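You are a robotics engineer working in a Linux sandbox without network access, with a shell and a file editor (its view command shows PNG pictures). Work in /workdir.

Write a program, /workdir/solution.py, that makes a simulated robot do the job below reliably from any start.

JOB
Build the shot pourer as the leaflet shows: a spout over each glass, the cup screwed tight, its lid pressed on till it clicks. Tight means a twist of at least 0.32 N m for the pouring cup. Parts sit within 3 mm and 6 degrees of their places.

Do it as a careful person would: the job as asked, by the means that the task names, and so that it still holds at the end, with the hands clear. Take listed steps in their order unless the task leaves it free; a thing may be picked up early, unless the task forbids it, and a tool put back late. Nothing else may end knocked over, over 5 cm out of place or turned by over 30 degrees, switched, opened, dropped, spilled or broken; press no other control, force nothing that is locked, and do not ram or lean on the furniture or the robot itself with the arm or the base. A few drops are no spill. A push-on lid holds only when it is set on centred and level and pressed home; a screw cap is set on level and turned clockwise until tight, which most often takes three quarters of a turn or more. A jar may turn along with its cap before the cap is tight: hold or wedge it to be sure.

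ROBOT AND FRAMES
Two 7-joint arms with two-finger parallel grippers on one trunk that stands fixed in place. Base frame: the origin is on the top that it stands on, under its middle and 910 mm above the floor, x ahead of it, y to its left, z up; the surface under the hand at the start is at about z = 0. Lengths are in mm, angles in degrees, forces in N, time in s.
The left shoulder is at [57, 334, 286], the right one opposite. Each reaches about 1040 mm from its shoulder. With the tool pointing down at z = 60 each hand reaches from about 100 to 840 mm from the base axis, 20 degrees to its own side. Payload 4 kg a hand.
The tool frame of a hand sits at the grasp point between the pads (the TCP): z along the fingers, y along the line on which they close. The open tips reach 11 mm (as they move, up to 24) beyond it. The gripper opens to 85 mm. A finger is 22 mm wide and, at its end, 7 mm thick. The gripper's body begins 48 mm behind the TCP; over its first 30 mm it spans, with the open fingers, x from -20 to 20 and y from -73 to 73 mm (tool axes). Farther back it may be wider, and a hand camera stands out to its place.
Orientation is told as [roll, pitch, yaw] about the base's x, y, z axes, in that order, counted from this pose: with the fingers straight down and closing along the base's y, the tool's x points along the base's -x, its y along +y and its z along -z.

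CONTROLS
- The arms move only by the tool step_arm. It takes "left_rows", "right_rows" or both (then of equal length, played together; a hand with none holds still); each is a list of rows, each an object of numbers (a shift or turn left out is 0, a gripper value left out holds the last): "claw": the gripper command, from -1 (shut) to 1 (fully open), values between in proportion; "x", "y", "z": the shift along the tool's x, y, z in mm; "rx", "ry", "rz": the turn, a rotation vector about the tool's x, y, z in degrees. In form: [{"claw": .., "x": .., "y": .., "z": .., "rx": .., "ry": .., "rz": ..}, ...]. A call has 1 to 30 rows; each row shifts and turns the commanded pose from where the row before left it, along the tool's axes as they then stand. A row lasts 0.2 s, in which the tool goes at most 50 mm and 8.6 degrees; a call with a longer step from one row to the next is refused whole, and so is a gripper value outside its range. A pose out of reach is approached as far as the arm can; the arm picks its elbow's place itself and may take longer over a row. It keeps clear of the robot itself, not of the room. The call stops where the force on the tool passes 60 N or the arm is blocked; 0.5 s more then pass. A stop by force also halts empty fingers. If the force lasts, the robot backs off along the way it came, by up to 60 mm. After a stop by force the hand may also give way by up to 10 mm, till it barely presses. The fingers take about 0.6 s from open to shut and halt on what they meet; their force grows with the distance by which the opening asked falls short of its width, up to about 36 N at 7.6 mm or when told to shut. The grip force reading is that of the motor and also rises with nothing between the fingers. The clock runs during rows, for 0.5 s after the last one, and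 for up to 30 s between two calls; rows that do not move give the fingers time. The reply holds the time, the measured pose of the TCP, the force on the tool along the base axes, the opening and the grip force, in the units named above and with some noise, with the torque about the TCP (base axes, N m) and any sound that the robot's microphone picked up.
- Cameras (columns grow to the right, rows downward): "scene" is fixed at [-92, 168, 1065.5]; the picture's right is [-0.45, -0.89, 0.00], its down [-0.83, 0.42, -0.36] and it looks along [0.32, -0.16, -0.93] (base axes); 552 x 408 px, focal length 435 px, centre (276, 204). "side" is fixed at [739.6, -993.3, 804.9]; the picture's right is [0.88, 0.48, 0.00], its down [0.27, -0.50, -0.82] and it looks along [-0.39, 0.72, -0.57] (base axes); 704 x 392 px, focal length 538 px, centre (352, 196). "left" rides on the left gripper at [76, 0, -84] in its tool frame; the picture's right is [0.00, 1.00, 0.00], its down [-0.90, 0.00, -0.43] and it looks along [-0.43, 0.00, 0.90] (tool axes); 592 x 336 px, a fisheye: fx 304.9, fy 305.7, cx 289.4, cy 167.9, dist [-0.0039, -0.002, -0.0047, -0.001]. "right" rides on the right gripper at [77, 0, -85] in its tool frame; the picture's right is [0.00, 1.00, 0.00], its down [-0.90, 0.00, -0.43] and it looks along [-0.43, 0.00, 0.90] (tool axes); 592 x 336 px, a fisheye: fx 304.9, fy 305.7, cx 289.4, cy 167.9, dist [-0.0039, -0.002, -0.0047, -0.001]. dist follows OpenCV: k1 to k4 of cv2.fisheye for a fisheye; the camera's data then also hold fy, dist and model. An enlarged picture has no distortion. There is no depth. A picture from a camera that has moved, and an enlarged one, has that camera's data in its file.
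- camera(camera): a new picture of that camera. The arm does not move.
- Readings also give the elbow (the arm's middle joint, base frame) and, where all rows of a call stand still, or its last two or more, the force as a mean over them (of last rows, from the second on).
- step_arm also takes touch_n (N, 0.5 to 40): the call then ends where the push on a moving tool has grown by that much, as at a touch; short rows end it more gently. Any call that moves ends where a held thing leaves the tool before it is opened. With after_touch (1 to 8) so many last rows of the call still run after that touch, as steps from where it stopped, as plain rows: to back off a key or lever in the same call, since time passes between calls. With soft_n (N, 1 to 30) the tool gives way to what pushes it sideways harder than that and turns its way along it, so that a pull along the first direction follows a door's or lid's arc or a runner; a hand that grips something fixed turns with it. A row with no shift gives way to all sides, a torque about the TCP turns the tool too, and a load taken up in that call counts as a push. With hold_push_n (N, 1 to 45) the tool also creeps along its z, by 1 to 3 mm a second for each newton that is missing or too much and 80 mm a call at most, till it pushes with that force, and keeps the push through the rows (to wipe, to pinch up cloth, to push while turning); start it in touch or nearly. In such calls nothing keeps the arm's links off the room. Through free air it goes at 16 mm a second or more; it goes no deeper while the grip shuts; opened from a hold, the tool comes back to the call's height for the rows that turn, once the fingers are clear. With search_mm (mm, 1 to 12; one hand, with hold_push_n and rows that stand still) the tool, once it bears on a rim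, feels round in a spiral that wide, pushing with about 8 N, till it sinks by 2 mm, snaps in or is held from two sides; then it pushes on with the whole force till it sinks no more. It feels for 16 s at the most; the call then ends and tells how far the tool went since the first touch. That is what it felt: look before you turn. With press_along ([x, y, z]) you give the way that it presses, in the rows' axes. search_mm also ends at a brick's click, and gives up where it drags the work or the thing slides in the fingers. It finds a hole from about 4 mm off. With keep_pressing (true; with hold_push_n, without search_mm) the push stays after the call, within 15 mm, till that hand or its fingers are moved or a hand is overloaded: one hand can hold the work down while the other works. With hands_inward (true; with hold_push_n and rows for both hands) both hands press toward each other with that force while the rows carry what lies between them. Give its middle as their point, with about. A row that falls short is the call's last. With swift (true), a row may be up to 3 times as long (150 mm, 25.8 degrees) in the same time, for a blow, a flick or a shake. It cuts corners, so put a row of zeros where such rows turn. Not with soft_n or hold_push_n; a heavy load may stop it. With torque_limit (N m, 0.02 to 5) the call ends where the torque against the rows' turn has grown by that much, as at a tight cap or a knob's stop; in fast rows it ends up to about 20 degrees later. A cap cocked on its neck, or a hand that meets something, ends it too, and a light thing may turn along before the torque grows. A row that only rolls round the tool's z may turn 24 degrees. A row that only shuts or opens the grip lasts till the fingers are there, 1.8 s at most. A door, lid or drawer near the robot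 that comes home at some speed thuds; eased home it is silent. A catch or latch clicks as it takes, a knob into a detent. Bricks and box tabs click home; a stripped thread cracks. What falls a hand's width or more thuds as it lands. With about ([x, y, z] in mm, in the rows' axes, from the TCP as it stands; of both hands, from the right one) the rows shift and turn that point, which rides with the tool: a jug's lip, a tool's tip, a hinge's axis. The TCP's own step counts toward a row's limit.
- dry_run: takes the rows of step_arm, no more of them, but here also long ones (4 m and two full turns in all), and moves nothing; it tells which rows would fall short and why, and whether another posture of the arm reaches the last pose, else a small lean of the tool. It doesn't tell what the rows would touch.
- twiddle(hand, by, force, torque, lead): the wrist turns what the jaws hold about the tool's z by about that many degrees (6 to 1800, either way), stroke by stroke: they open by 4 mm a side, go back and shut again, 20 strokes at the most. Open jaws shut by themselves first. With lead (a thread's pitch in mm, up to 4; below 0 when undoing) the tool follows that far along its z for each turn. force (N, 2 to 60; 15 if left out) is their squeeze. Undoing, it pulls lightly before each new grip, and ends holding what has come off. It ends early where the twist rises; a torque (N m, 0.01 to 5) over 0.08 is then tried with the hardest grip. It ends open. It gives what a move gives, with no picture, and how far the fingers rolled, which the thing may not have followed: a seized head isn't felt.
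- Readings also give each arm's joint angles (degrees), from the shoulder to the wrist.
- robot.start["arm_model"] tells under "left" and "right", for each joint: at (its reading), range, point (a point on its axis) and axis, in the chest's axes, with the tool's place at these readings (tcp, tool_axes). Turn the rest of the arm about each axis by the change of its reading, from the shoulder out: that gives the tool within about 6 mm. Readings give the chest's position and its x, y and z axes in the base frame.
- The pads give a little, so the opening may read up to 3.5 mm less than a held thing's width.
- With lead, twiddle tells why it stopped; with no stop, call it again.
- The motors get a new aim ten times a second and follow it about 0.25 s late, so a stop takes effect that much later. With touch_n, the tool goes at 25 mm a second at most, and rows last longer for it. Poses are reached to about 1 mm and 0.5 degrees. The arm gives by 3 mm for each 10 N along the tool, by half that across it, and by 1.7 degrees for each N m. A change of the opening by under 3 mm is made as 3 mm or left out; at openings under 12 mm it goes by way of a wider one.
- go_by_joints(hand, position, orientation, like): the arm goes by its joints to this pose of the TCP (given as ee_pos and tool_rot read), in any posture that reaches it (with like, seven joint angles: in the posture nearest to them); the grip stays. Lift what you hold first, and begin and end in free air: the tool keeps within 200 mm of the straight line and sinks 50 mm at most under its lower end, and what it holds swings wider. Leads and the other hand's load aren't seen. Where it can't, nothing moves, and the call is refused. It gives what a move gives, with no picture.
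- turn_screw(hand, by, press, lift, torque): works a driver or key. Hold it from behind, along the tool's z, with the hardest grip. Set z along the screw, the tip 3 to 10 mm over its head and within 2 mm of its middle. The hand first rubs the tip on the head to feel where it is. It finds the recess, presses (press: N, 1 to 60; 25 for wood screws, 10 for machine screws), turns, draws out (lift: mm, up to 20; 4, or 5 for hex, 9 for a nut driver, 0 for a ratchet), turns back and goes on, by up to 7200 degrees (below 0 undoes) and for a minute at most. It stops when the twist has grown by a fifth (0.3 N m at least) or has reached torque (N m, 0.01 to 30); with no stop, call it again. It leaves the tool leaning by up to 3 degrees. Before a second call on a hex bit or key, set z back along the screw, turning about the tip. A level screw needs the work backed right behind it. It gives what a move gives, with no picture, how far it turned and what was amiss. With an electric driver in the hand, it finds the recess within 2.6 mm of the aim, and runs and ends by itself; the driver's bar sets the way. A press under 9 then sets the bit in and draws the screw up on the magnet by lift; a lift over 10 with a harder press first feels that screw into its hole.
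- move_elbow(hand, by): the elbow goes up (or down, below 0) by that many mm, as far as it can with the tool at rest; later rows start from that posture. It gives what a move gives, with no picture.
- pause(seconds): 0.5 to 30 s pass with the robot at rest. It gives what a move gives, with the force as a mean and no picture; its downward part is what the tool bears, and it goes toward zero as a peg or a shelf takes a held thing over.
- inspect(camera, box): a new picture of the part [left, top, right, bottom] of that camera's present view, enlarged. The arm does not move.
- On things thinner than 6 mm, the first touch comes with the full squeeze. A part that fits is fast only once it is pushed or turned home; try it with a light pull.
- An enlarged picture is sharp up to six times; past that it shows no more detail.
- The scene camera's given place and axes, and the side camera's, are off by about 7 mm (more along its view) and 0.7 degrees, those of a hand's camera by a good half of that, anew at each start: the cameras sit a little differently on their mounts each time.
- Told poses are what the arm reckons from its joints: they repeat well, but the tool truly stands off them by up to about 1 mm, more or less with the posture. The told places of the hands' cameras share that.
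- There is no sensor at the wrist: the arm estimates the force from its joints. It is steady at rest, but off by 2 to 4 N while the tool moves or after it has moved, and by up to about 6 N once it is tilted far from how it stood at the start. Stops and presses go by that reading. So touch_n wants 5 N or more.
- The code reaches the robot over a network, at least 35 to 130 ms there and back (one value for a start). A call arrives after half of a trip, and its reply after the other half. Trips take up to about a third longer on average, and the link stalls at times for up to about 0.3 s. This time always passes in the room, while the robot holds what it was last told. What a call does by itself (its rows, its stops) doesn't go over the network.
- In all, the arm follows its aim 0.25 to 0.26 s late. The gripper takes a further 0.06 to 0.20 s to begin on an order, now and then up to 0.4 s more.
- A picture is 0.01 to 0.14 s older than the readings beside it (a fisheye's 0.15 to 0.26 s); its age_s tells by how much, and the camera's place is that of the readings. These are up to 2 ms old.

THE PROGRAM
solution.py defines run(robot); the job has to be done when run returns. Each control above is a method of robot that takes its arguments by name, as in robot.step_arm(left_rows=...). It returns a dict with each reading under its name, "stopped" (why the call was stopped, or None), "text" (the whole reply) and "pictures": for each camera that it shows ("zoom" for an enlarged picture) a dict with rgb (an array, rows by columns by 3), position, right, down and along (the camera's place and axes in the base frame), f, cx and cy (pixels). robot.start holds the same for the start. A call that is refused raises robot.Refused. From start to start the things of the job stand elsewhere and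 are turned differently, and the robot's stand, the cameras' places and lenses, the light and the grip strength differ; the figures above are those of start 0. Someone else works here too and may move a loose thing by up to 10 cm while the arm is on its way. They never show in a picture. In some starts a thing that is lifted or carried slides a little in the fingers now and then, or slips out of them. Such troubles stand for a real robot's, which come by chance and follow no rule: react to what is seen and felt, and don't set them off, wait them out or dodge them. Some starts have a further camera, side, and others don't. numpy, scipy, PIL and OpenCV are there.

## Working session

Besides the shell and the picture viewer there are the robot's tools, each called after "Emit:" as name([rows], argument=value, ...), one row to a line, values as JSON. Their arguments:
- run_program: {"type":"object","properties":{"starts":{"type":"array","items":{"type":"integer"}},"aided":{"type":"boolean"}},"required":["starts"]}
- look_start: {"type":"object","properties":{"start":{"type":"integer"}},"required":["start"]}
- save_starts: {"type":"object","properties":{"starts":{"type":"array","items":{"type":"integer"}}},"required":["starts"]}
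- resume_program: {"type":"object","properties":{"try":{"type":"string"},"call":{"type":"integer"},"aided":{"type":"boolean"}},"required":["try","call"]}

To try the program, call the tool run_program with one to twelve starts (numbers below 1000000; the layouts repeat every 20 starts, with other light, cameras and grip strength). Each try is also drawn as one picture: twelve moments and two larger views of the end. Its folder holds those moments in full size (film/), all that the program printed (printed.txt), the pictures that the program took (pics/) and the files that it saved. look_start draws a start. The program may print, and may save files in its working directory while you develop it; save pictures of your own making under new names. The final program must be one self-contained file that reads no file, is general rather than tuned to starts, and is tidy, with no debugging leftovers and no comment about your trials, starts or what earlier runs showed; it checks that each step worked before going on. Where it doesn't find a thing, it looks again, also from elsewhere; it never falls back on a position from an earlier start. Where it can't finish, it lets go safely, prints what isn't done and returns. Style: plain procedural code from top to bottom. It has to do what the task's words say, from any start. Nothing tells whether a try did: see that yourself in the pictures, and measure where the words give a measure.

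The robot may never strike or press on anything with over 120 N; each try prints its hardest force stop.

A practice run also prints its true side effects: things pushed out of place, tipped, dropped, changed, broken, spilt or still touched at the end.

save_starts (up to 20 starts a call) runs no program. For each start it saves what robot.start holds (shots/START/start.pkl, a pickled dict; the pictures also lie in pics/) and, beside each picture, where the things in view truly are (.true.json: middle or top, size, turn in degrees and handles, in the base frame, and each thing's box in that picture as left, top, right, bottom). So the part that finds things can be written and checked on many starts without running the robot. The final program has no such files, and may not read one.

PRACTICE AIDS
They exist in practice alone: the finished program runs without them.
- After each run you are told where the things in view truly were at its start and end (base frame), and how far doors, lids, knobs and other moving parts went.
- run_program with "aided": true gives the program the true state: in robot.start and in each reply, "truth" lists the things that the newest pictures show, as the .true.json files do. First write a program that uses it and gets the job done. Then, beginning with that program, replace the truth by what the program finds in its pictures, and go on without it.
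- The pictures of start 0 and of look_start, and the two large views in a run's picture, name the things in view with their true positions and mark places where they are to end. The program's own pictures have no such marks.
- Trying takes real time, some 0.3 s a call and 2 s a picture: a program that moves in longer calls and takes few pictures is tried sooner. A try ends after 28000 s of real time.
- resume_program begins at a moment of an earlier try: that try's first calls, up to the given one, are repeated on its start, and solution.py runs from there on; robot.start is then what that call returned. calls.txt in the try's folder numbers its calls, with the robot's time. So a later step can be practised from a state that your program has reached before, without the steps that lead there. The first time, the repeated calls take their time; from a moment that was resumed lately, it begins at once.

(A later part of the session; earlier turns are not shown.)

```bash
cd /workdir && python sm.py 023 | cut -c1-420; grep -n -B32 "MISHAP spout the hub isn" runs/023_start99/trace.txt | head -64 | cut -c1-170
```

```text
023_start80 989s co#p27 CO HU GLx5 ![glass none is to be seen]p77 GL SPx4 asidep129 SP ![slip]p139 SP CU <snap> LI
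023_start81 1057s CO asidep32 HU GLx6 SPx4 asidep124 SP asidep136x3 sp#p153 SP CU <snap> LI
023_start82 964s CO HU GLx6 SPx5 asidep128 SP CU <snap> LI
023_start83 1174s CO HU GLx3 gl#p69 GLx2 ![glass the left hand has no way to its work]p79 ![glass it looks different each time]p94 asidep106 GL SPx4 asidep150 SP asidep163x2 SP CU <snap> LI
023_start85 936s CO HU GLx6 ![slip]p84 SPx4 asidep128 SP asidep140 SP CU <snap> LI
023_start86 1016s CO asidep30 HU GLx6 SPx2 asidep106 SP asidep118 SP asidep130 SP asidep142 SP CU(p167 0.49 [0.2, -0.2, 0.3]) <snap> LI
023_start87 1394s CO HU GLx5 asidep78 GL SPx2 asidep106 SP <thud> ![slip]p118 asidep131 SP asidep143x3 SP ![spout the left stop (stopped in row 23 (left hand): the arm was blocked (upper arm on something outside))]p162 asidep164x2 <thud> ![slip]p179 SP CU <snap> LI
023_start89 879s CO HU GLx5 asidep80 GL sp#p97 SPx6 CU <snap> LI
023_start91 1336s CO HU GLx3 gl#p67 GLx2 ![glass the left hand has no way to its work]p77 ![glass the right hand has no way to its work]p85 ![glass the left hand has no way to its work]p93 asidep105 GL SPx3 asidep142 SP asidep154 SP asidep166 SP cu#p191x2 CU li#p206 <snap> LI
023_start93 1065s CO asidep30 HU GLx5 asidep82 GL SPx4 asidep127 SP asidep139 SP cu#p164 CU <snap> LI
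023_start98 1140s CO asidep32 hu#p41 HU GLx5 gl#p92x3 GL sp#p109 SPx4 asidep139 SPx2 cu#p172x2 CU li#p187 <snap> LI
023_start99 809s CO HU touchp36 ![glass the fingers met something on their way]p36 GLx6 SP SP(p108 0.83 [0.8, 3.5, 8.5]) SP sp#p125 SP ![spout the hub isn't where it was]p132 ![slip]p133 ![spout the hub isn't where it was]p141x9
191-576 p117  high (0.6, 0.95) e[-1.5  0.2  0.7] t10/19
192-576 p117 plan spout left 138 seat [159. -67.  38.] lean 10 w 18
193-579 p118  close (0.81, 0.94) (0.62, 0.95) e[-0.1 -0.5 -0.3] t19/19 e[-0.4 -0.3 -0.1] t15/19
194-579 p118 plan spout left 162 seat [158. -66.  37.] lean 15 w 18
195-586 p118  grip 18.0 [0.8 0.3]
196-588 p119  held 0.9 [ 0.5 -0.2 -1.2] [-0.3 -0.8  0.1] e[ 0.5 -0.8 -0.7] t15/14
197-598 p119   elbow left [51.6, 17.8, 16.3, 113.9, -4.8, 50.6, -123.8] [0.6 0.5 0.1]
198-598 p120  held 0.88 [0. 0. 0.] [-0.2  0.4  0. ] e[ 0.4  0.3 -0.5] t1/3
199-598 p121  carrier 0.5 [-0.2 -1.3  0.1] [ 0.2 -0.  -1.1] 1.4
200-604 p121   hook -1 3.2 2 [-0.3, 1.4, 2.4]
201-605 p121   lower6 [ 0.  -0.7 10. ] [0.3, 1.1, 2.6] [-0.17, 0.11, -0.16] 18.0 TOUCH 
202-605 p122  held 0.81 [-0.1 -0.1  0.3] [-0.1  0.5  0.2] e[ 0.8 -0.7 -0.2] t2/2
203-605 p122  in spout 0 [0.5 9.7 0.6] left
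204-608 p123  held 0.89 [-0.   0.2 -0.1] [ 0.1  0.2 -0.2] e[ 0.9 -0.   0.6] t2/3
205-608 p124  carrier 0.61 [ 0.   0.2 -0.2] [ 0.3 -0.3 -0.3] 1.6
206-614 p124   again [ 1.1 -1.8  0.8]
207-618 p124   hook 1 2.6 2 [-0.2, 0.1, -0.1]
208-619 p124   lower6 [ 1.4 -0.   1.8] [-0.5, 0.8, 3.4] [0.02, -0.29, -0.1] 18.0 TOUCH 
209-619 p125  held 0.85 [-0.1 -0.1  0.3] [-0.   0.1  0.1] e[ 0.1 -0.6  0.1] t3/3
210-619 p125  in spout 1 [0.9 1.5 1.4] left
211-622 p126  carrier 0.68 [-0.   2.6  0.1] [-1.  -0.  -1.7] 0.6
212-622 p127  SEATED spout 0.86 [ 0.3 -0.1  1. ] e[ 0.8 -0.3  0.6] t1/3
213-622 p127 plan spout left 197 seat [383.  45. 139.] lean 9 w 18
214-630 p127   elbow left [22.0, 21.4, -28.5, 87.3, 7.5, 83.0, -21.6] [-0.3 -0.5 -0.6]
215-630 p128  high (0.72, 0.97) e[-0.4 -1.   0.7] t8/4
216-630 p128 plan spout left 194 seat [379.  44. 139.] lean 7 w 18
217-634 p129  close (0.81, 0.97) (0.74, 0.97) e[-0.2 -0.9  1.2] t0/4 e[-0.5 -0.6 -1.1] t6/4
218-634 p129 plan spout left 197 seat [379.  45. 140.] lean 5 w 18
219-640 p129  grip 18.0 [0.9 0.1]
220-642 p130  held 0.76 [-1.5  0.2 -0.5] [ 0.3  3.1 -0.1] e[ 0.1 -0.8  0.9] t3/4
221-646 p131  held 0.81 [-1.7 -0.2  2.4] [0.2 1.2 0.3] e[-0.7 -1.7 -1.3] t2/2
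222-646 p132  carrier 0.09 [-0.1  0.3 -0. ] [ 0.  -0.   0.4] 0.7
223:646 p132 MISHAP spout the hub isn't where it was 
224-650 p133  held 0.76 [ 0.2  0.  -0.4] [ 0.2 -3.   0.1] e[-1.1 -1.9 -2. ] t2/2
225-653 p133 MISHAP spout the left hand did not get where it was sent (stopped in row 6 (left hand): the held thing left the tool; the commanded pose is now the measured 
226-672 p141  carrier 0.05 [ 0.1 -1.9 -0. ] [ 0.3  0.1 -8.4] 0.9
227:672 p141 MISHAP spout the hub isn't where it was 
228-689 p149  carrier 0.05 [-0.4 -4.8  0.3] [-0.5  0.2  0.1] 0.2
229:689 p149 MISHAP spout the hub isn't where it was 
230-707 p157  carrier 0.04 [7.  2.3 0.3] [0.1 0.1 0.6] 0.7
231:707 p157 MISHAP spout the hub isn't where it was 
232-724 p165  carrier 0.04 [-0.3 -0.3  0. ] [ 0.1 -0.1  0.4] 0.8
233:724 p165 MISHAP spout the hub isn't where it was 
234-740 p173  carrier 0.05 [ 1.1 -0.8  0.1] [ 0.1  0.  -1.9] 0.8
235:740 p173 MISHAP spout the hub isn't where it was 
236-757 p181  carrier 0.04 [-5.5  3.7  0.1] [-0.1 -0.  -0.5] 0.6
237:757 p181 MISHAP spout the hub isn't where it was 
238-775 p189  carrier 0.05 [-0.4 -1.1 -0.1] [ 0.1  0.  -1.4] 0.7
239:775 p189 MISHAP spout the hub isn't where it was 
240-792 p197  carrier 0.05 [-0.1 -4.9  0.3] [-0.5  0.   0.3] 0.1
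241:792 p197 MISHAP spout the hub isn't where it was 
242-809 p205  carrier 0.05 [-5.5  4.   0.2] [-0.1 -0.  -1.6] 0.5
243:809 p205 MISHAP spout the hub isn't where it was 
```

```bash
cd /workdir && grep -B12 -A4 "upper arm" runs/023_start87/trace.txt | cut -c1-200; grep -B7 "no way to its" runs/023_start91/trace.txt runs/023_start83/trace.txt | cut -c18-230 | grep -v "carrier\|survey"
```

```text
932 p156   lower6 [-0.6 -0.5 -1.4] [-0.6, 1.7, 1.9] [-0.31, -0.13, -0.1] 18.0  
932 p157  held 0.73 [ 0.3  0.  -0.4] [ 0.1  0.5 -0. ] e[-0.1 -1.1 -1.2] t1/1
932 p157  in spout 0 [ 0.5 -1.   0.4] left
935 p158  carrier 0.67 [-0.   0.2 -0.1] [ 0.1 -0.2  1.9] 0.4
935 p159  SEATED spout 0.82 [0.6 0.2 1.3] e[ 0.1 -0.5 -0.6] t1/3
935 p159 plan spout left 1380 aside [ 148. -289.   35.] lean 55 w 20
942 p160  high (0.62, 0.92) e[ 0.4 -0.8 -0.1] t89/90
942 p160 plan spout left 1375 aside [ 147. -288.   34.] lean 55 w 20
946 p161  close (0.69, 0.94) (0.57, 0.92) e[-0.2 -0.1 -0. ] t89/90 e[ 0.2 -0.1  0.2] t89/90
946 p161 plan spout left 1319 aside [ 147. -292.   38.] lean 44 w 20
955 p161  grip 20.2 [0.5 0.2]
957 p162  held 0.73 [ 0.2 -0.1  0.6] [ 0.3 -3.1 -0.2] e[ 0.2 -0.2  1.2] t89/90
965 p162 MISHAP spout the left hand did not get where it was sent (stopped in row 23 (left hand): the arm was blocked (upper arm on something outside); the commanded pose is now the measured one) 
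968 p163  held 0.88 [-3.8  0.2  7.7] [ 0.1 -7.3 -0.1] e[-0.7  0.2 -3.7] t91/91
975 p163   elbow left [-100.6, 13.0, -88.2, 87.4, 13.2, 92.0, 102.8] [ 0.3 -0.4  0.6]
980 p163   untwist left [-59.6, 1.0, -32.8, 89.2, 0.4, 90.0, 105.0]
984 p164  held 0.87 [ 0.4 -0.1  0.4] [-0.1 -1.5 -0.3] e[-1.8 -3.2 -0.3] t90/90
trace.txt-396 p74   line 0 [ 0.09 -0.27 -0.07]
trace.txt-397 p74   lower6 [ 0.2 -0.4  0.8] [-1.4, 1.9, 4.6] [-0.38, -0.35, 0.01] 43.6  
trace.txt-397 p75  held 0.81 [-0.2  0.   0.2] [-0.1 -0.5  0. ] e[-0.3  1.  -0.1] t0/0
trace.txt-397 p75  in glass 0 [0.8 0.6 0.3] right
trace.txt-401 p77  SEATED glass 0.79 [1.4 0.5 0.9] e[-0.2  1.5 -0. ] t1/0
trace.txt-401 p77 plan glass left 414 aside [ 68. 136.  30.] lean 42 w 44
trace.txt:408 p77 MISHAP glass the left hand has no way to its work 

trace.txt-428 p85 plan glass right 431 aside [ 68. 136.  31.] lean 41 w 44
trace.txt-428 p85   blocked right [-75. 110.  88.]
trace.txt-428 p85 dry right [-24. 120. 135.]  27: the arm would meet the robot's body; short by 11.0 mm and 1.0 degrees; another posture of the arm reaches the last pose)
trace.txt-428 p85 dry right [-24. 120. 135.]  27: the arm would meet the robot's body; short by 10.0 mm and 1.0 degrees; another posture of the arm reaches the last pose)
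trace.txt-428 p85 dry right [-24. 120. 135.]  26: the arm would meet the robot's body; short by 9.0 mm and 1.0 degrees; another posture of the arm reaches the last pose)
trace.txt-428 p85 dry right [  9. 126.  98.]  28: the arm would meet the robot's body; short by 40.0 mm and 3.0 degrees; another posture of the arm reaches the last pose)
trace.txt-428 p85 dry right [ 35. 130.  68.]  26: the arm would meet the robot's body; short by 11.0 mm and 1.0 degrees; another posture of the arm reaches the last pose)
trace.txt:428 p85 MISHAP glass the right hand has no way to its work 
trace.txt-464 p93 plan glass left 489 aside [ 69. 137.  32.] lean 41 w 44
trace.txt:464 p93 MISHAP glass the left hand has no way to its work 

trace.txt-370 p76   line 1 [-0.25  0.2  -0.18]
trace.txt-371 p76   lower6 [-0.7  0.7 -0.4] [-0.1, 0.2, 4.2] [0.21, 0.07, 0.11] 43.3  
trace.txt-371 p77  held 0.79 [ 0. -0. -0.] [ 0.1 -0.2 -0. ] e[ 0.3 -0.7  0.3] t0/0
trace.txt-371 p77  in glass 0 [ 1.3 -0.3  0.5] left
trace.txt-375 p79  SEATED glass 0.84 [0.7 0.4 0.4] e[ 0.7 -0.9  0.6] t0/0
trace.txt-375 p79 plan glass left 424 aside [ 65. 189.  30.] lean 42 w 44
trace.txt:375 p79 MISHAP glass the left hand has no way to its work 
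```

```bash
cd /workdir && wc -l src/*.py && cat src/90_run.py && cat src/05_debug.py
```

```text
   21 src/05_debug.py
   66 src/10_geom.py
  133 src/20_mesh.py
  121 src/30_fit.py
  220 src/35_find.py
  290 src/40_motion.py
  192 src/50_look.py
  214 src/60_plan.py
  309 src/70_work.py
   79 src/90_run.py
 1645 total
# ---------------------------------------------------------------- the job

PATIENCE = 20  # rounds in which nothing gets seated; one that goes wrong counts twice


def free_hands(cell):
    """Lifts the hands clear of whatever they are at, and puts down what is still held."""
    note(cell, cell["robot"].pause(seconds=1.0))
    if cell["held"] and cell["reading"][cell["held"]["hand"] + "_opening"] < 8:
        cell["held"] = None
    for hand in SIDE:
        aim = cell["aim"][hand] = tool(cell, hand)
        if aim[2, 3] < 250:
            follow(cell, hand, line(aim, raised(aim, 50), 15), rest=2)
    if cell["held"]:
        look_at_held(cell, strict=False)
        set_aside(cell)


def take_stock(cell):
    """Finds out afresh where everything is."""
    cell["failed"] += [cell["trying"]] if cell["trying"] else []
    cell["trying"] = None
    free_hands(cell)
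    if not cell["built"]:
        calibrate(cell)
    survey(cell)


def work_on(cell):
    """Takes the next part, and seats it or puts it where it can be gripped better."""
    plan = close_in(cell, next_plan(cell))
    if plan:
        pick(cell, *plan)
        options = seat_options(cell, plan[1], plan[0]["kind"], held_grip(cell), height_maps(cell))
        if options:
            seat(cell, [pose for _, pose in options[:8]])
        else:
            set_aside(cell)


def new_cell(robot):
    """All that the program knows of the robot and the table."""
    start = robot.start
    cell = {"robot": robot, "reading": start, "heard": "", "built": [], "loose": [], "held": None, "surveys": 0, "idle": 0,
            "trying": None, "failed": [], "desk": shift(440, 0, BOARD[2]), "error": {hand: np.eye(4) for hand in SIDE}}
    cell["shoulder"] = {hand: np.add(start["arm_model"][hand]["point"][1], start["chest position"]) for hand in SIDE}
    cell["aim"] = {hand: tool(cell, hand) for hand in SIDE}
    cell["mount"] = {hand: inverse(tool(cell, hand)) @ told_frame(start["pictures"][hand]) for hand in SIDE}
    cell["lens"] = {hand: dict(start["pictures"][hand], rgb=None, rows=len(start["pictures"][hand]["rgb"])) for hand in SIDE}
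    return cell


def run(robot):
    cell, sure = new_cell(robot), False
    for _ in range(90):
        if not due(cell) or cell["idle"] > PATIENCE:
            break
        seated = len(cell["built"])
        try:
            if not sure:
                take_stock(cell)
            kind = due(cell)
            work_on(cell)
            sure = (kind, due(cell)) != ("spout", "cup")  # a last look at glasses and spouts, before the cup locks them in
        except Exception as trouble:
            print(f"Trouble with the {due(cell)}: {trouble}")
            trace('MISHAP',due(cell),trouble,'' if isinstance(trouble,RuntimeError) else __import__('traceback').format_exc())
            sure = False
        cell["idle"] = 0 if len(cell["built"]) > seated else cell["idle"] + (1 if sure else 2)
    try:
        if due(cell):
            free_hands(cell)
        for hand in SIDE:
            park(cell, hand)
    except Exception as trouble:
        print(f"The hands could not be cleared: {trouble}")
    lacking = [f"{count - len(built(cell, kind))} x {kind}" for kind, count in COUNTS.items() if len(built(cell, kind)) < count]
    print("Not done: " + ", ".join(lacking) if lacking else "The shot pourer is built.")
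import pickle,time
import numpy as np
np.set_printoptions(suppress=True,linewidth=250)
KIND={'marble base':'base','walnut column':'column','brass hub':'hub','shot glass':'glass','copper spout':'spout','pouring cup':'cup'}
DBG={'n':0,'truth':[],'cell':None}
def trace(*a):
    c=DBG['cell']
    open('trace.txt','a').write(f"{c['reading']['clock'] if c else 0:.0f} p{DBG['n']} "+' '.join(str(x) for x in a).replace('np.float64','')+'\n')
def keep(cell,hand,picture,pose,reply):
    DBG['cell']=cell;DBG['n']+=1;DBG['truth']=reply.get('truth',[])
    pickle.dump(dict(pic=picture,hand=hand,tool=pose,truth=DBG['truth'],cell={k:v for k,v in cell.items() if k!='robot'}),open(f"p{DBG['n']}.pkl",'wb'))
def error(cell,part):
    if 'kind' not in part:return ''
    p=SHAPES[part['kind']]['skin'][:,:3];m=carry(part['pose'],(p.min(0)+p.max(0))/2)
    c=[t for t in DBG['truth'] if KIND.get(t['name'])==part['kind']]
    if not c:return f"{m.round()} t{lean(part['pose']):.0f}"
    t=min(c,key=lambda t:length(m-t['centre']))
    return f"e{(m-t['centre']).round(1)} t{lean(part['pose']):.0f}/{t['tilt']}"
def state(cell,hand,goal,name):
    r=cell['reading'];trace('  '+name,(tool(cell,hand)[:3,3]-goal[:3,3]).round(1),r[hand+'_contact_force'],r[hand+'_ft_torque'],r[hand+'_opening'],(r['stopped'] or '').split(': ',1)[-1].replace('the force on the tool changed by as much as was asked','TOUCH').split(';')[0],{k:v for k,v in r.items() if not k.startswith(('left','right','chest','stopped')) and k not in('truth','pictures','text','stopped','clock')} or '')
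    open('texts.txt','a').write(f"== {name} {r['clock']}\n"+r['text']+'\n')
```

```bash
cd /workdir && cat src/70_work.py
```

```text
# ---------------------------------------------------------------- picking and putting down

def close_in(cell, plan):
    """Looks closely at a plan's part from two places, ending just short of it; gives the plan as it then stands."""
    views = []
    for _ in range(7):
        if plan is None:
            return None
        part, hand, grip = plan
        pose, place = part["pose"] @ grip["frame"], middle(part)
        cell["trying"] = (hand, pose)
        if len(views) > 1 and views[-1]["hand"] == hand and np.less(gap(cell["aim"][hand], pose @ shift(z=-50)), (20, 12)).all():
            return plan
        if views:
            travel(cell, hand, pose @ shift(z=-50), pose @ shift(z=-65))
            views.append(look(cell, hand, np.vstack([points_of(part), around(place, 35)])))
            others = [other for other in cell["built"] + cell["loose"] if other is not part]
            both = best_of([part], views[-2:], others, 2)
            alone = best_of([part, both], views[-1:], others, 1)
            trace(' close',alone.get('dbg'),both.get('dbg'),error(cell,alone),error(cell,both))
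            if min(alone["score"], both["score"]) > max(MATCH, 0.75 * max(alone["score"], both["score"])):
                part.update(both)
            else:
                views = []
        else:
            travel(cell, hand, *(pose @ shift(x=x, z=-back) for x, back in ((-70, 140), (0, 140), (0, 90), (0, 50))))
            views = [look(cell, hand, around(place, 150))]
            look_over(cell, views[0])
            near = [other for other in cell["loose"] if other["kind"] == part["kind"] and length(middle(other) - place) < 130]
            if not near:
                raise RuntimeError("it is no longer where it was")
            part = min(near, key=lambda other: length(middle(other) - place))
            trace(' high',part.get('dbg'),error(cell,part))
        plan = best_plan(cell, [part])
    raise RuntimeError("it looks different each time")


def pick(cell, part, hand, grip):
    """Grips a loose part and lifts it."""
    pose = part["pose"] @ grip["frame"]
    way = line(cell["aim"][hand], pose @ shift(z=-35)) + line(pose @ shift(z=-35), pose, 10)
    if not in_reach(cell, hand, way):
        raise RuntimeError("it is out of reach")
    set_fingers(cell, hand, grip["open"])
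    if not follow(cell, hand, way, touch_n=10):
        trace(' touch',np.round(gap(tool(cell,hand),pose),1),cell['reading'][hand+'_contact_force'])
        if gap(tool(cell, hand), pose)[0] > 4:
            raise RuntimeError("the fingers met something on their way")
        follow(cell, hand, [cell["aim"][hand] @ shift(z=-2)])
    width = set_fingers(cell, hand, 0)
    trace(' grip',width,np.round(gap(tool(cell,hand),pose),1))
    if abs(width + 1 - grip["width"]) > 5:
        set_fingers(cell, hand, grip["open"])
        raise RuntimeError("the fingers did not close on it")
    cell["loose"] = [other for other in cell["loose"] if other is not part]
    cell["held"] = {"kind": part["kind"], "hand": hand, "grip": grip, "pose": inverse(grip["frame"])}
    cell["trying"] = None
    go(cell, hand, line(cell["aim"][hand], raised(cell["aim"][hand], 50), 15))
    look_at_held(cell)


def look_at_held(cell, strict=True):
    """Measures how the held part lies in the fingers; it may have slid or swung in them."""
    held = cell["held"]
    hand, pivot = held["hand"], shift(z=tip(held["grip"]["width"]) - 10)
    view = look(cell, hand, carry(tool(cell, hand), points_of(held)))
    pivot, last = view["tool"] @ pivot, view["tool"] @ held["pose"]
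    fits = []
    for swings, slides in (((0, -3, 3, -8, 8), (0, 4, 9)), ([0], (-12, -6, 13, 17, 21, 25)), (either_way(18, 30, 45, 60, 75), (0, 8, 15))):
        for swing in swings:
            for slide in slides:
                start = raised(pivot @ turn(y=swing) @ inverse(pivot) @ last, -slide)
                pose, score = fit(SHAPES[held["kind"]], start, [view], (2, 0.7, 2, 1.5, 4, 4), 3.0, pivot=pivot)
                fits.append((score - 0.002 * sum(gap(pose, last)), pose))
        score, pose = max(fits, key=lambda result: result[0])
        if score > 0.68:
            break
    change = inverse(pivot) @ pose @ inverse(last) @ pivot
    trace(' held',round(score,2),change[:3,3].round(1),turn_of(change).round(1),error(cell,dict(held,pose=pose)))
    if score > 0.35:
        held["pose"] = inverse(view["tool"]) @ pose
    elif strict:
        raise RuntimeError("what the hand holds can't be made out")


def in_hand(cell):
    """The held part, with its pose in the room."""
    return dict(cell["held"], pose=tool(cell, cell["held"]["hand"]) @ cell["held"]["pose"])


def held_grip(cell):
    """The grip as it is now."""
    return dict(cell["held"]["grip"], frame=inverse(cell["held"]["pose"]))


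def let_go(cell):
    held = cell["held"]
    set_fingers(cell, held["hand"], held["grip"]["open"])
    cell["held"] = None
    aim = cell["aim"][held["hand"]]
    go(cell, held["hand"], line(aim, aim @ shift(z=-50), 20))


def set_aside(cell):
    """Puts the held part down on a free spot of the board, upright if that can be done."""
    held, maps = cell["held"], height_maps(cell)
    kind, hand, grip = held["kind"], held["hand"], held_grip(cell)
    options = [pose for _, pose in rest_options(cell, hand, kind, grip, maps, free_rests(cell, hand, kind, maps), 4)[:10]]
    options += [shift(*spot) @ turn(z=yaw) @ stood(kind, in_hand(cell)["pose"])
                for spot in free_spots(cell, hand, maps) for yaw in (0, 60, -60)]
    rest = options[travel(cell, hand, *(raised(pose @ grip["frame"], 35) for pose in options))]
    look_at_held(cell, strict=False)
    goal = rest @ inverse(held["pose"])
    follow(cell, hand, line(cell["aim"][hand], raised(goal, 12), 15) + line(raised(goal, 12), raised(goal, -8), 3), touch_n=7)
    trace(' aside',rest[:3,3].round(),int(lean(rest)),'tool',int(lean(goal@DOWN)),(tool(cell,hand)[2,3]-goal[2,3]).round(1),bool(cell['reading']['stopped']))
    if 1 < lean(rest) < 45:
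        rest = shift(*rest[:2, 3], cell["desk"][2, 3]) @ turn(z=heading(rest[:3, 0]))
    cell["loose"].append({"kind": kind, "pose": rest, "score": 1})
    let_go(cell)


# ---------------------------------------------------------------- seating

TWIST, THREAD, HUB_PLAY, HARDEST_PUSH = 0.5, 2.0, 6.0, 50.0


def carrier_pose(cell, hand, part):
    """Looks at what carries a part, which may stand in the way; gives the carrier's pose."""
    carrier = built(cell, SEATS[part["kind"]][0])[0]
    return refit(cell, carrier, [look(cell, hand, points_of(carrier))], [part])


def misfit(pose, home):
    """How far a part is from its seat: sideways and upward in mm, and in degrees of tilt."""
    off = inverse(home) @ pose
    return length(off[:2, 3]), off[2, 3], lean(off)


def line_up(cell, hand, goal):
    """Comes down on a pose till the hand stands on it closely; always from above, as friction then acts alike."""
    go(cell, hand, line(cell["aim"][hand], raised(goal, 12), 20), rest=0)
    for _ in range(5):
        aim = goal @ inverse(tool(cell, hand)) @ cell["aim"][hand]
        go(cell, hand, line(cell["aim"][hand], raised(aim, 6), 20) + [raised(aim, 3), aim], rest=0)
        miss = (in_hand(cell)["pose"] - goal @ cell["held"]["pose"])[:3, 3]
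        if length(miss[:2]) < 0.35 and abs(miss[2]) < 1.3:
            break
    trace('  line',_,miss.round(2))


def hook_on(cell, hand, home, attempt):
    """Gets a spout's hole over its peg: tilted, it is slid against the peg corner to corner, and then set upright."""
    frame = inverse(cell["held"]["pose"])
    dip, push = ((3.2, 1.8), (2.6, 2.8), (2.0, 1.8), (3.6, 3.2), (2.4, 1.0), (4.0, 2.4))[attempt]
    ways = []
    for side in sorted((1, -1), key=lambda side: strain(cell, hand, over_peg(home, side) @ frame)):
        way = line(cell["aim"][hand], over_peg(home, side, 9, -5) @ frame)
        way += [over_peg(home, side, *stop) @ frame for stop in ((9, -1), (9, dip), (6, dip), (3.5, dip))]
        if in_reach(cell, hand, way):
            ways.append((side, way))
    if not ways:
        raise RuntimeError("the arm can't tilt it over its peg")
    side, way = ways[attempt % len(ways)]
    go(cell, hand, way, rest=0)
    cell["aim"][hand] = tool(cell, hand)
    stops = [(apart, dip) for apart in (2, 0.8, -0.5, -push, -push)]
    stops += [(np.interp(tilt, (0, 5, 21), (0.2, 0.8 - push, -push)), dip + 1 - tilt / 21, tilt) for tilt in range(21, -1, -3)]
    go(cell, hand, [over_peg(home, side, *stop) @ frame for stop in stops], rest=0)
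    trace('  hook',side,dip,len(ways),cell['reading'][hand+'_contact_force'])


def lower(cell, hand, goal, force):
    """Lowers the held part to a little under its goal, or till it meets this force; gives how far it stays over."""
    aim = cell["aim"][hand]
    follow(cell, hand, line(aim, at_height(aim, goal[2, 3] - 0.3 * force), 3), touch_n=force)
    state(cell,hand,goal,f'lower{force}')
    return tool(cell, hand)[2, 3] - goal[2, 3]


def clicked(cell):
    return "snap" in cell["heard"] or "click" in cell["heard"]


def press_home(cell, hand):
    """Presses the lid down, a little harder each time, till it clicks or the push is as hard as is safe; eases off again."""
    before, cell["heard"] = cell["heard"], ""
    for _ in range(25):
        force = cell["reading"][hand + "_contact_force"][2]
        if clicked(cell) or force > HARDEST_PUSH:
            break
        note(cell, cell["robot"].step_arm(**{hand + "_rows": [{"z": 1.5}, {}]}))
        state(cell,hand,built(cell,'cup')[0]['pose']@shift(z=88)@inverse(cell['held']['pose']),'press')
    note(cell, cell["robot"].step_arm(**{hand + "_rows": [{"z": -0.3 * max(force - 4, 0)}, {}]}))
    cell["aim"][hand] = tool(cell, hand)
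    cell["heard"] += before


def insert(cell, place):
    """Brings the held part into a seat on its carrier; if it sticks, lifts it, looks again and feels for the seat."""
    held = cell["held"]
    kind, hand = held["kind"], held["hand"]
    depth, allowed = SEATS[kind][2:]
    hover = cell["aim"][hand]
    for attempt in range(6):
        look_at_held(cell)
        home = carrier_pose(cell, hand, in_hand(cell)) @ place
        goal = home @ inverse(held["pose"])
        if kind == "spout":
            hook_on(cell, hand, home, attempt)
        else:
            line_up(cell, hand, raised(goal, depth + 3.5))
        short = lower(cell, hand, goal, 6)
        if kind in ("column", "hub") and 2 < short < depth - 2:
            short = lower(cell, hand, goal, 16)
        for side in SIX if kind == "cup" else ():
            if short > allowed + 1:
                offset = carry(side @ turn(z=30 * attempt), ((1.8, 1.5, 3.0)[attempt % 3], 0, 0))
                line_up(cell, hand, shift(*offset) @ raised(goal, depth + 3.5))
                short = lower(cell, hand, goal, 6)
        if kind not in ("spout", "cup") and short > allowed and attempt:
            follow(cell, hand, [cell["aim"][hand]], hold_push_n=8, search_mm=2.5)
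            state(cell,hand,goal,'search')
            follow(cell, hand, [raised(cell["aim"][hand], 3.5)], rest=2)
            lower(cell, hand, goal, 10)
        look_at_held(cell)
        aside, above, tilt = misfit(in_hand(cell)["pose"], home)
        trace(' in',kind,attempt,np.round((aside,above,tilt),1),hand)
        entered = aside < (2.5 if kind == "glass" else 6) and above < allowed and tilt < 9
        if kind == "lid" and (entered or clicked(cell)):
            press_home(cell, hand)
            entered = clicked(cell)
        if entered:
            return
        above = raised(goal, depth + 22)
        go(cell, hand, line(cell["aim"][hand], above, 10) + line(above, hover))
    raise RuntimeError("it won't go into its seat")


def screw_tight(cell, hand):
    """Turns the cup till the twist is there twice running, then turns the hub back to the middle of its play."""
    rolled, stops = 0.0, 0
    for _ in range(8):
        reply = note(cell, cell["robot"].twiddle(hand=hand, by=60 if stops else 600, force=30, torque=TWIST, lead=THREAD))
        cell["aim"][hand] = tool(cell, hand)
        state(cell,hand,in_hand(cell)['pose'],'twiddle')
        rolled += reply["fingers rolled"]
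        stops = stops + 1 if "torque" in (reply["stopped"] or "") else 0
        if stops == 2 or rolled > 2400:
            break
    if stops < 2 or rolled < 450:
        note(cell, cell["robot"].twiddle(hand=hand, by=-min(rolled + 180, 1800), force=30, lead=-THREAD))
        set_fingers(cell, hand, 0)
        raise RuntimeError("the thread doesn't take")
    set_fingers(cell, hand, 0)
    go(cell, hand, [cell["aim"][hand] @ turn(z=-HUB_PLAY * share) for share in (0.5, 1)], rest=0)


def centre_hub(cell, hand):
    """Turns the hub by the cup till it stands in line with the base, with each spout right over its glass."""
    base, hub = cell["built"][0], built(cell, "hub")[0]
    for _ in range(3):
        views = [look(cell, hand, points_of(base))]
        off = -heading(refit(cell, base, views)[:3, 0])
        off = wrap(off + heading(refit(cell, hub, views)[:3, 0]), 60)
        trace(' centre',round(off,1))
        if abs(off) < 1.5:
            return
        over, opening = cell["aim"][hand], cell["reading"][hand + "_opening"]
        go(cell, hand, line(over, over @ shift(z=50), 10), touch_n=10)
        set_fingers(cell, hand, 0)
        go(cell, hand, [cell["aim"][hand] @ turn(z=off * share) for share in (0.5, 1)])
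        set_fingers(cell, hand, opening)
        go(cell, hand, line(cell["aim"][hand], over, 20))


def check_seated(cell, hand, part, place):
    """Looks how a part sits once it is let go; tells whether it is in its place."""
    kind, others = part["kind"], [other for other in cell["built"] if other is not part]
    home = carrier_pose(cell, hand, part) @ place
    view = look(cell, hand, carry(home, SHAPES[kind]["skin"][:, :3]))
    starts = [home] + [raised(home @ side, 3) @ turn(y=10) @ inverse(side) for side in SIX]
    fits = [fit(SHAPES[kind], start, [view], (2, 2, 2, 3, 3, 3), 3.0, faces_of(others)) for start in starts]
    part["pose"], part["score"] = max(fits, key=lambda result: result[1] + 0.05 * (result is fits[0]))
    aside, above, tilt = misfit(part["pose"], home)
    trace(' SEATED',kind,round(part['score'],2),np.round((aside,above,tilt),1),error(cell,part))
    return part["score"] > 0.4 and aside < 3 and above < 3 and tilt < (9 if kind == "spout" else 5)


def seat(cell, options):
    """Sets the held part on one of these seats, makes it fast and checks it; a part that sits badly stays a loose one."""
    held = cell["held"]
    kind, hand = held["kind"], held["hand"]
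    carrier, back = built(cell, SEATS[kind][0])[0], {"hub": 55, "cup": 60, "lid": 30, "column": 10}.get(kind, 0)
    hovers = [raised(carrier["pose"] @ pose @ inverse(held["pose"]), SEATS[kind][2] + 22) @ shift(-back) for pose in options]
    place = options[travel(cell, hand, *hovers)]
    cell["heard"] = ""
    insert(cell, place)
    if kind == "cup":
        screw_tight(cell, hand)
    part, fast = {"kind": kind, "pose": carrier["pose"] @ place, "score": 1}, kind in ("cup", "lid")
    cell["built" if fast else "loose"].append(part)
    let_go(cell)
    if kind == "cup":
        centre_hub(cell, hand)
    seated = check_seated(cell, hand, part, place)
    if seated and not fast:
        cell["built"].append(cell["loose"].pop())
    if fast and not seated:
        print(f"The {kind} is fast, but does not look as if it sat in its place.")
```

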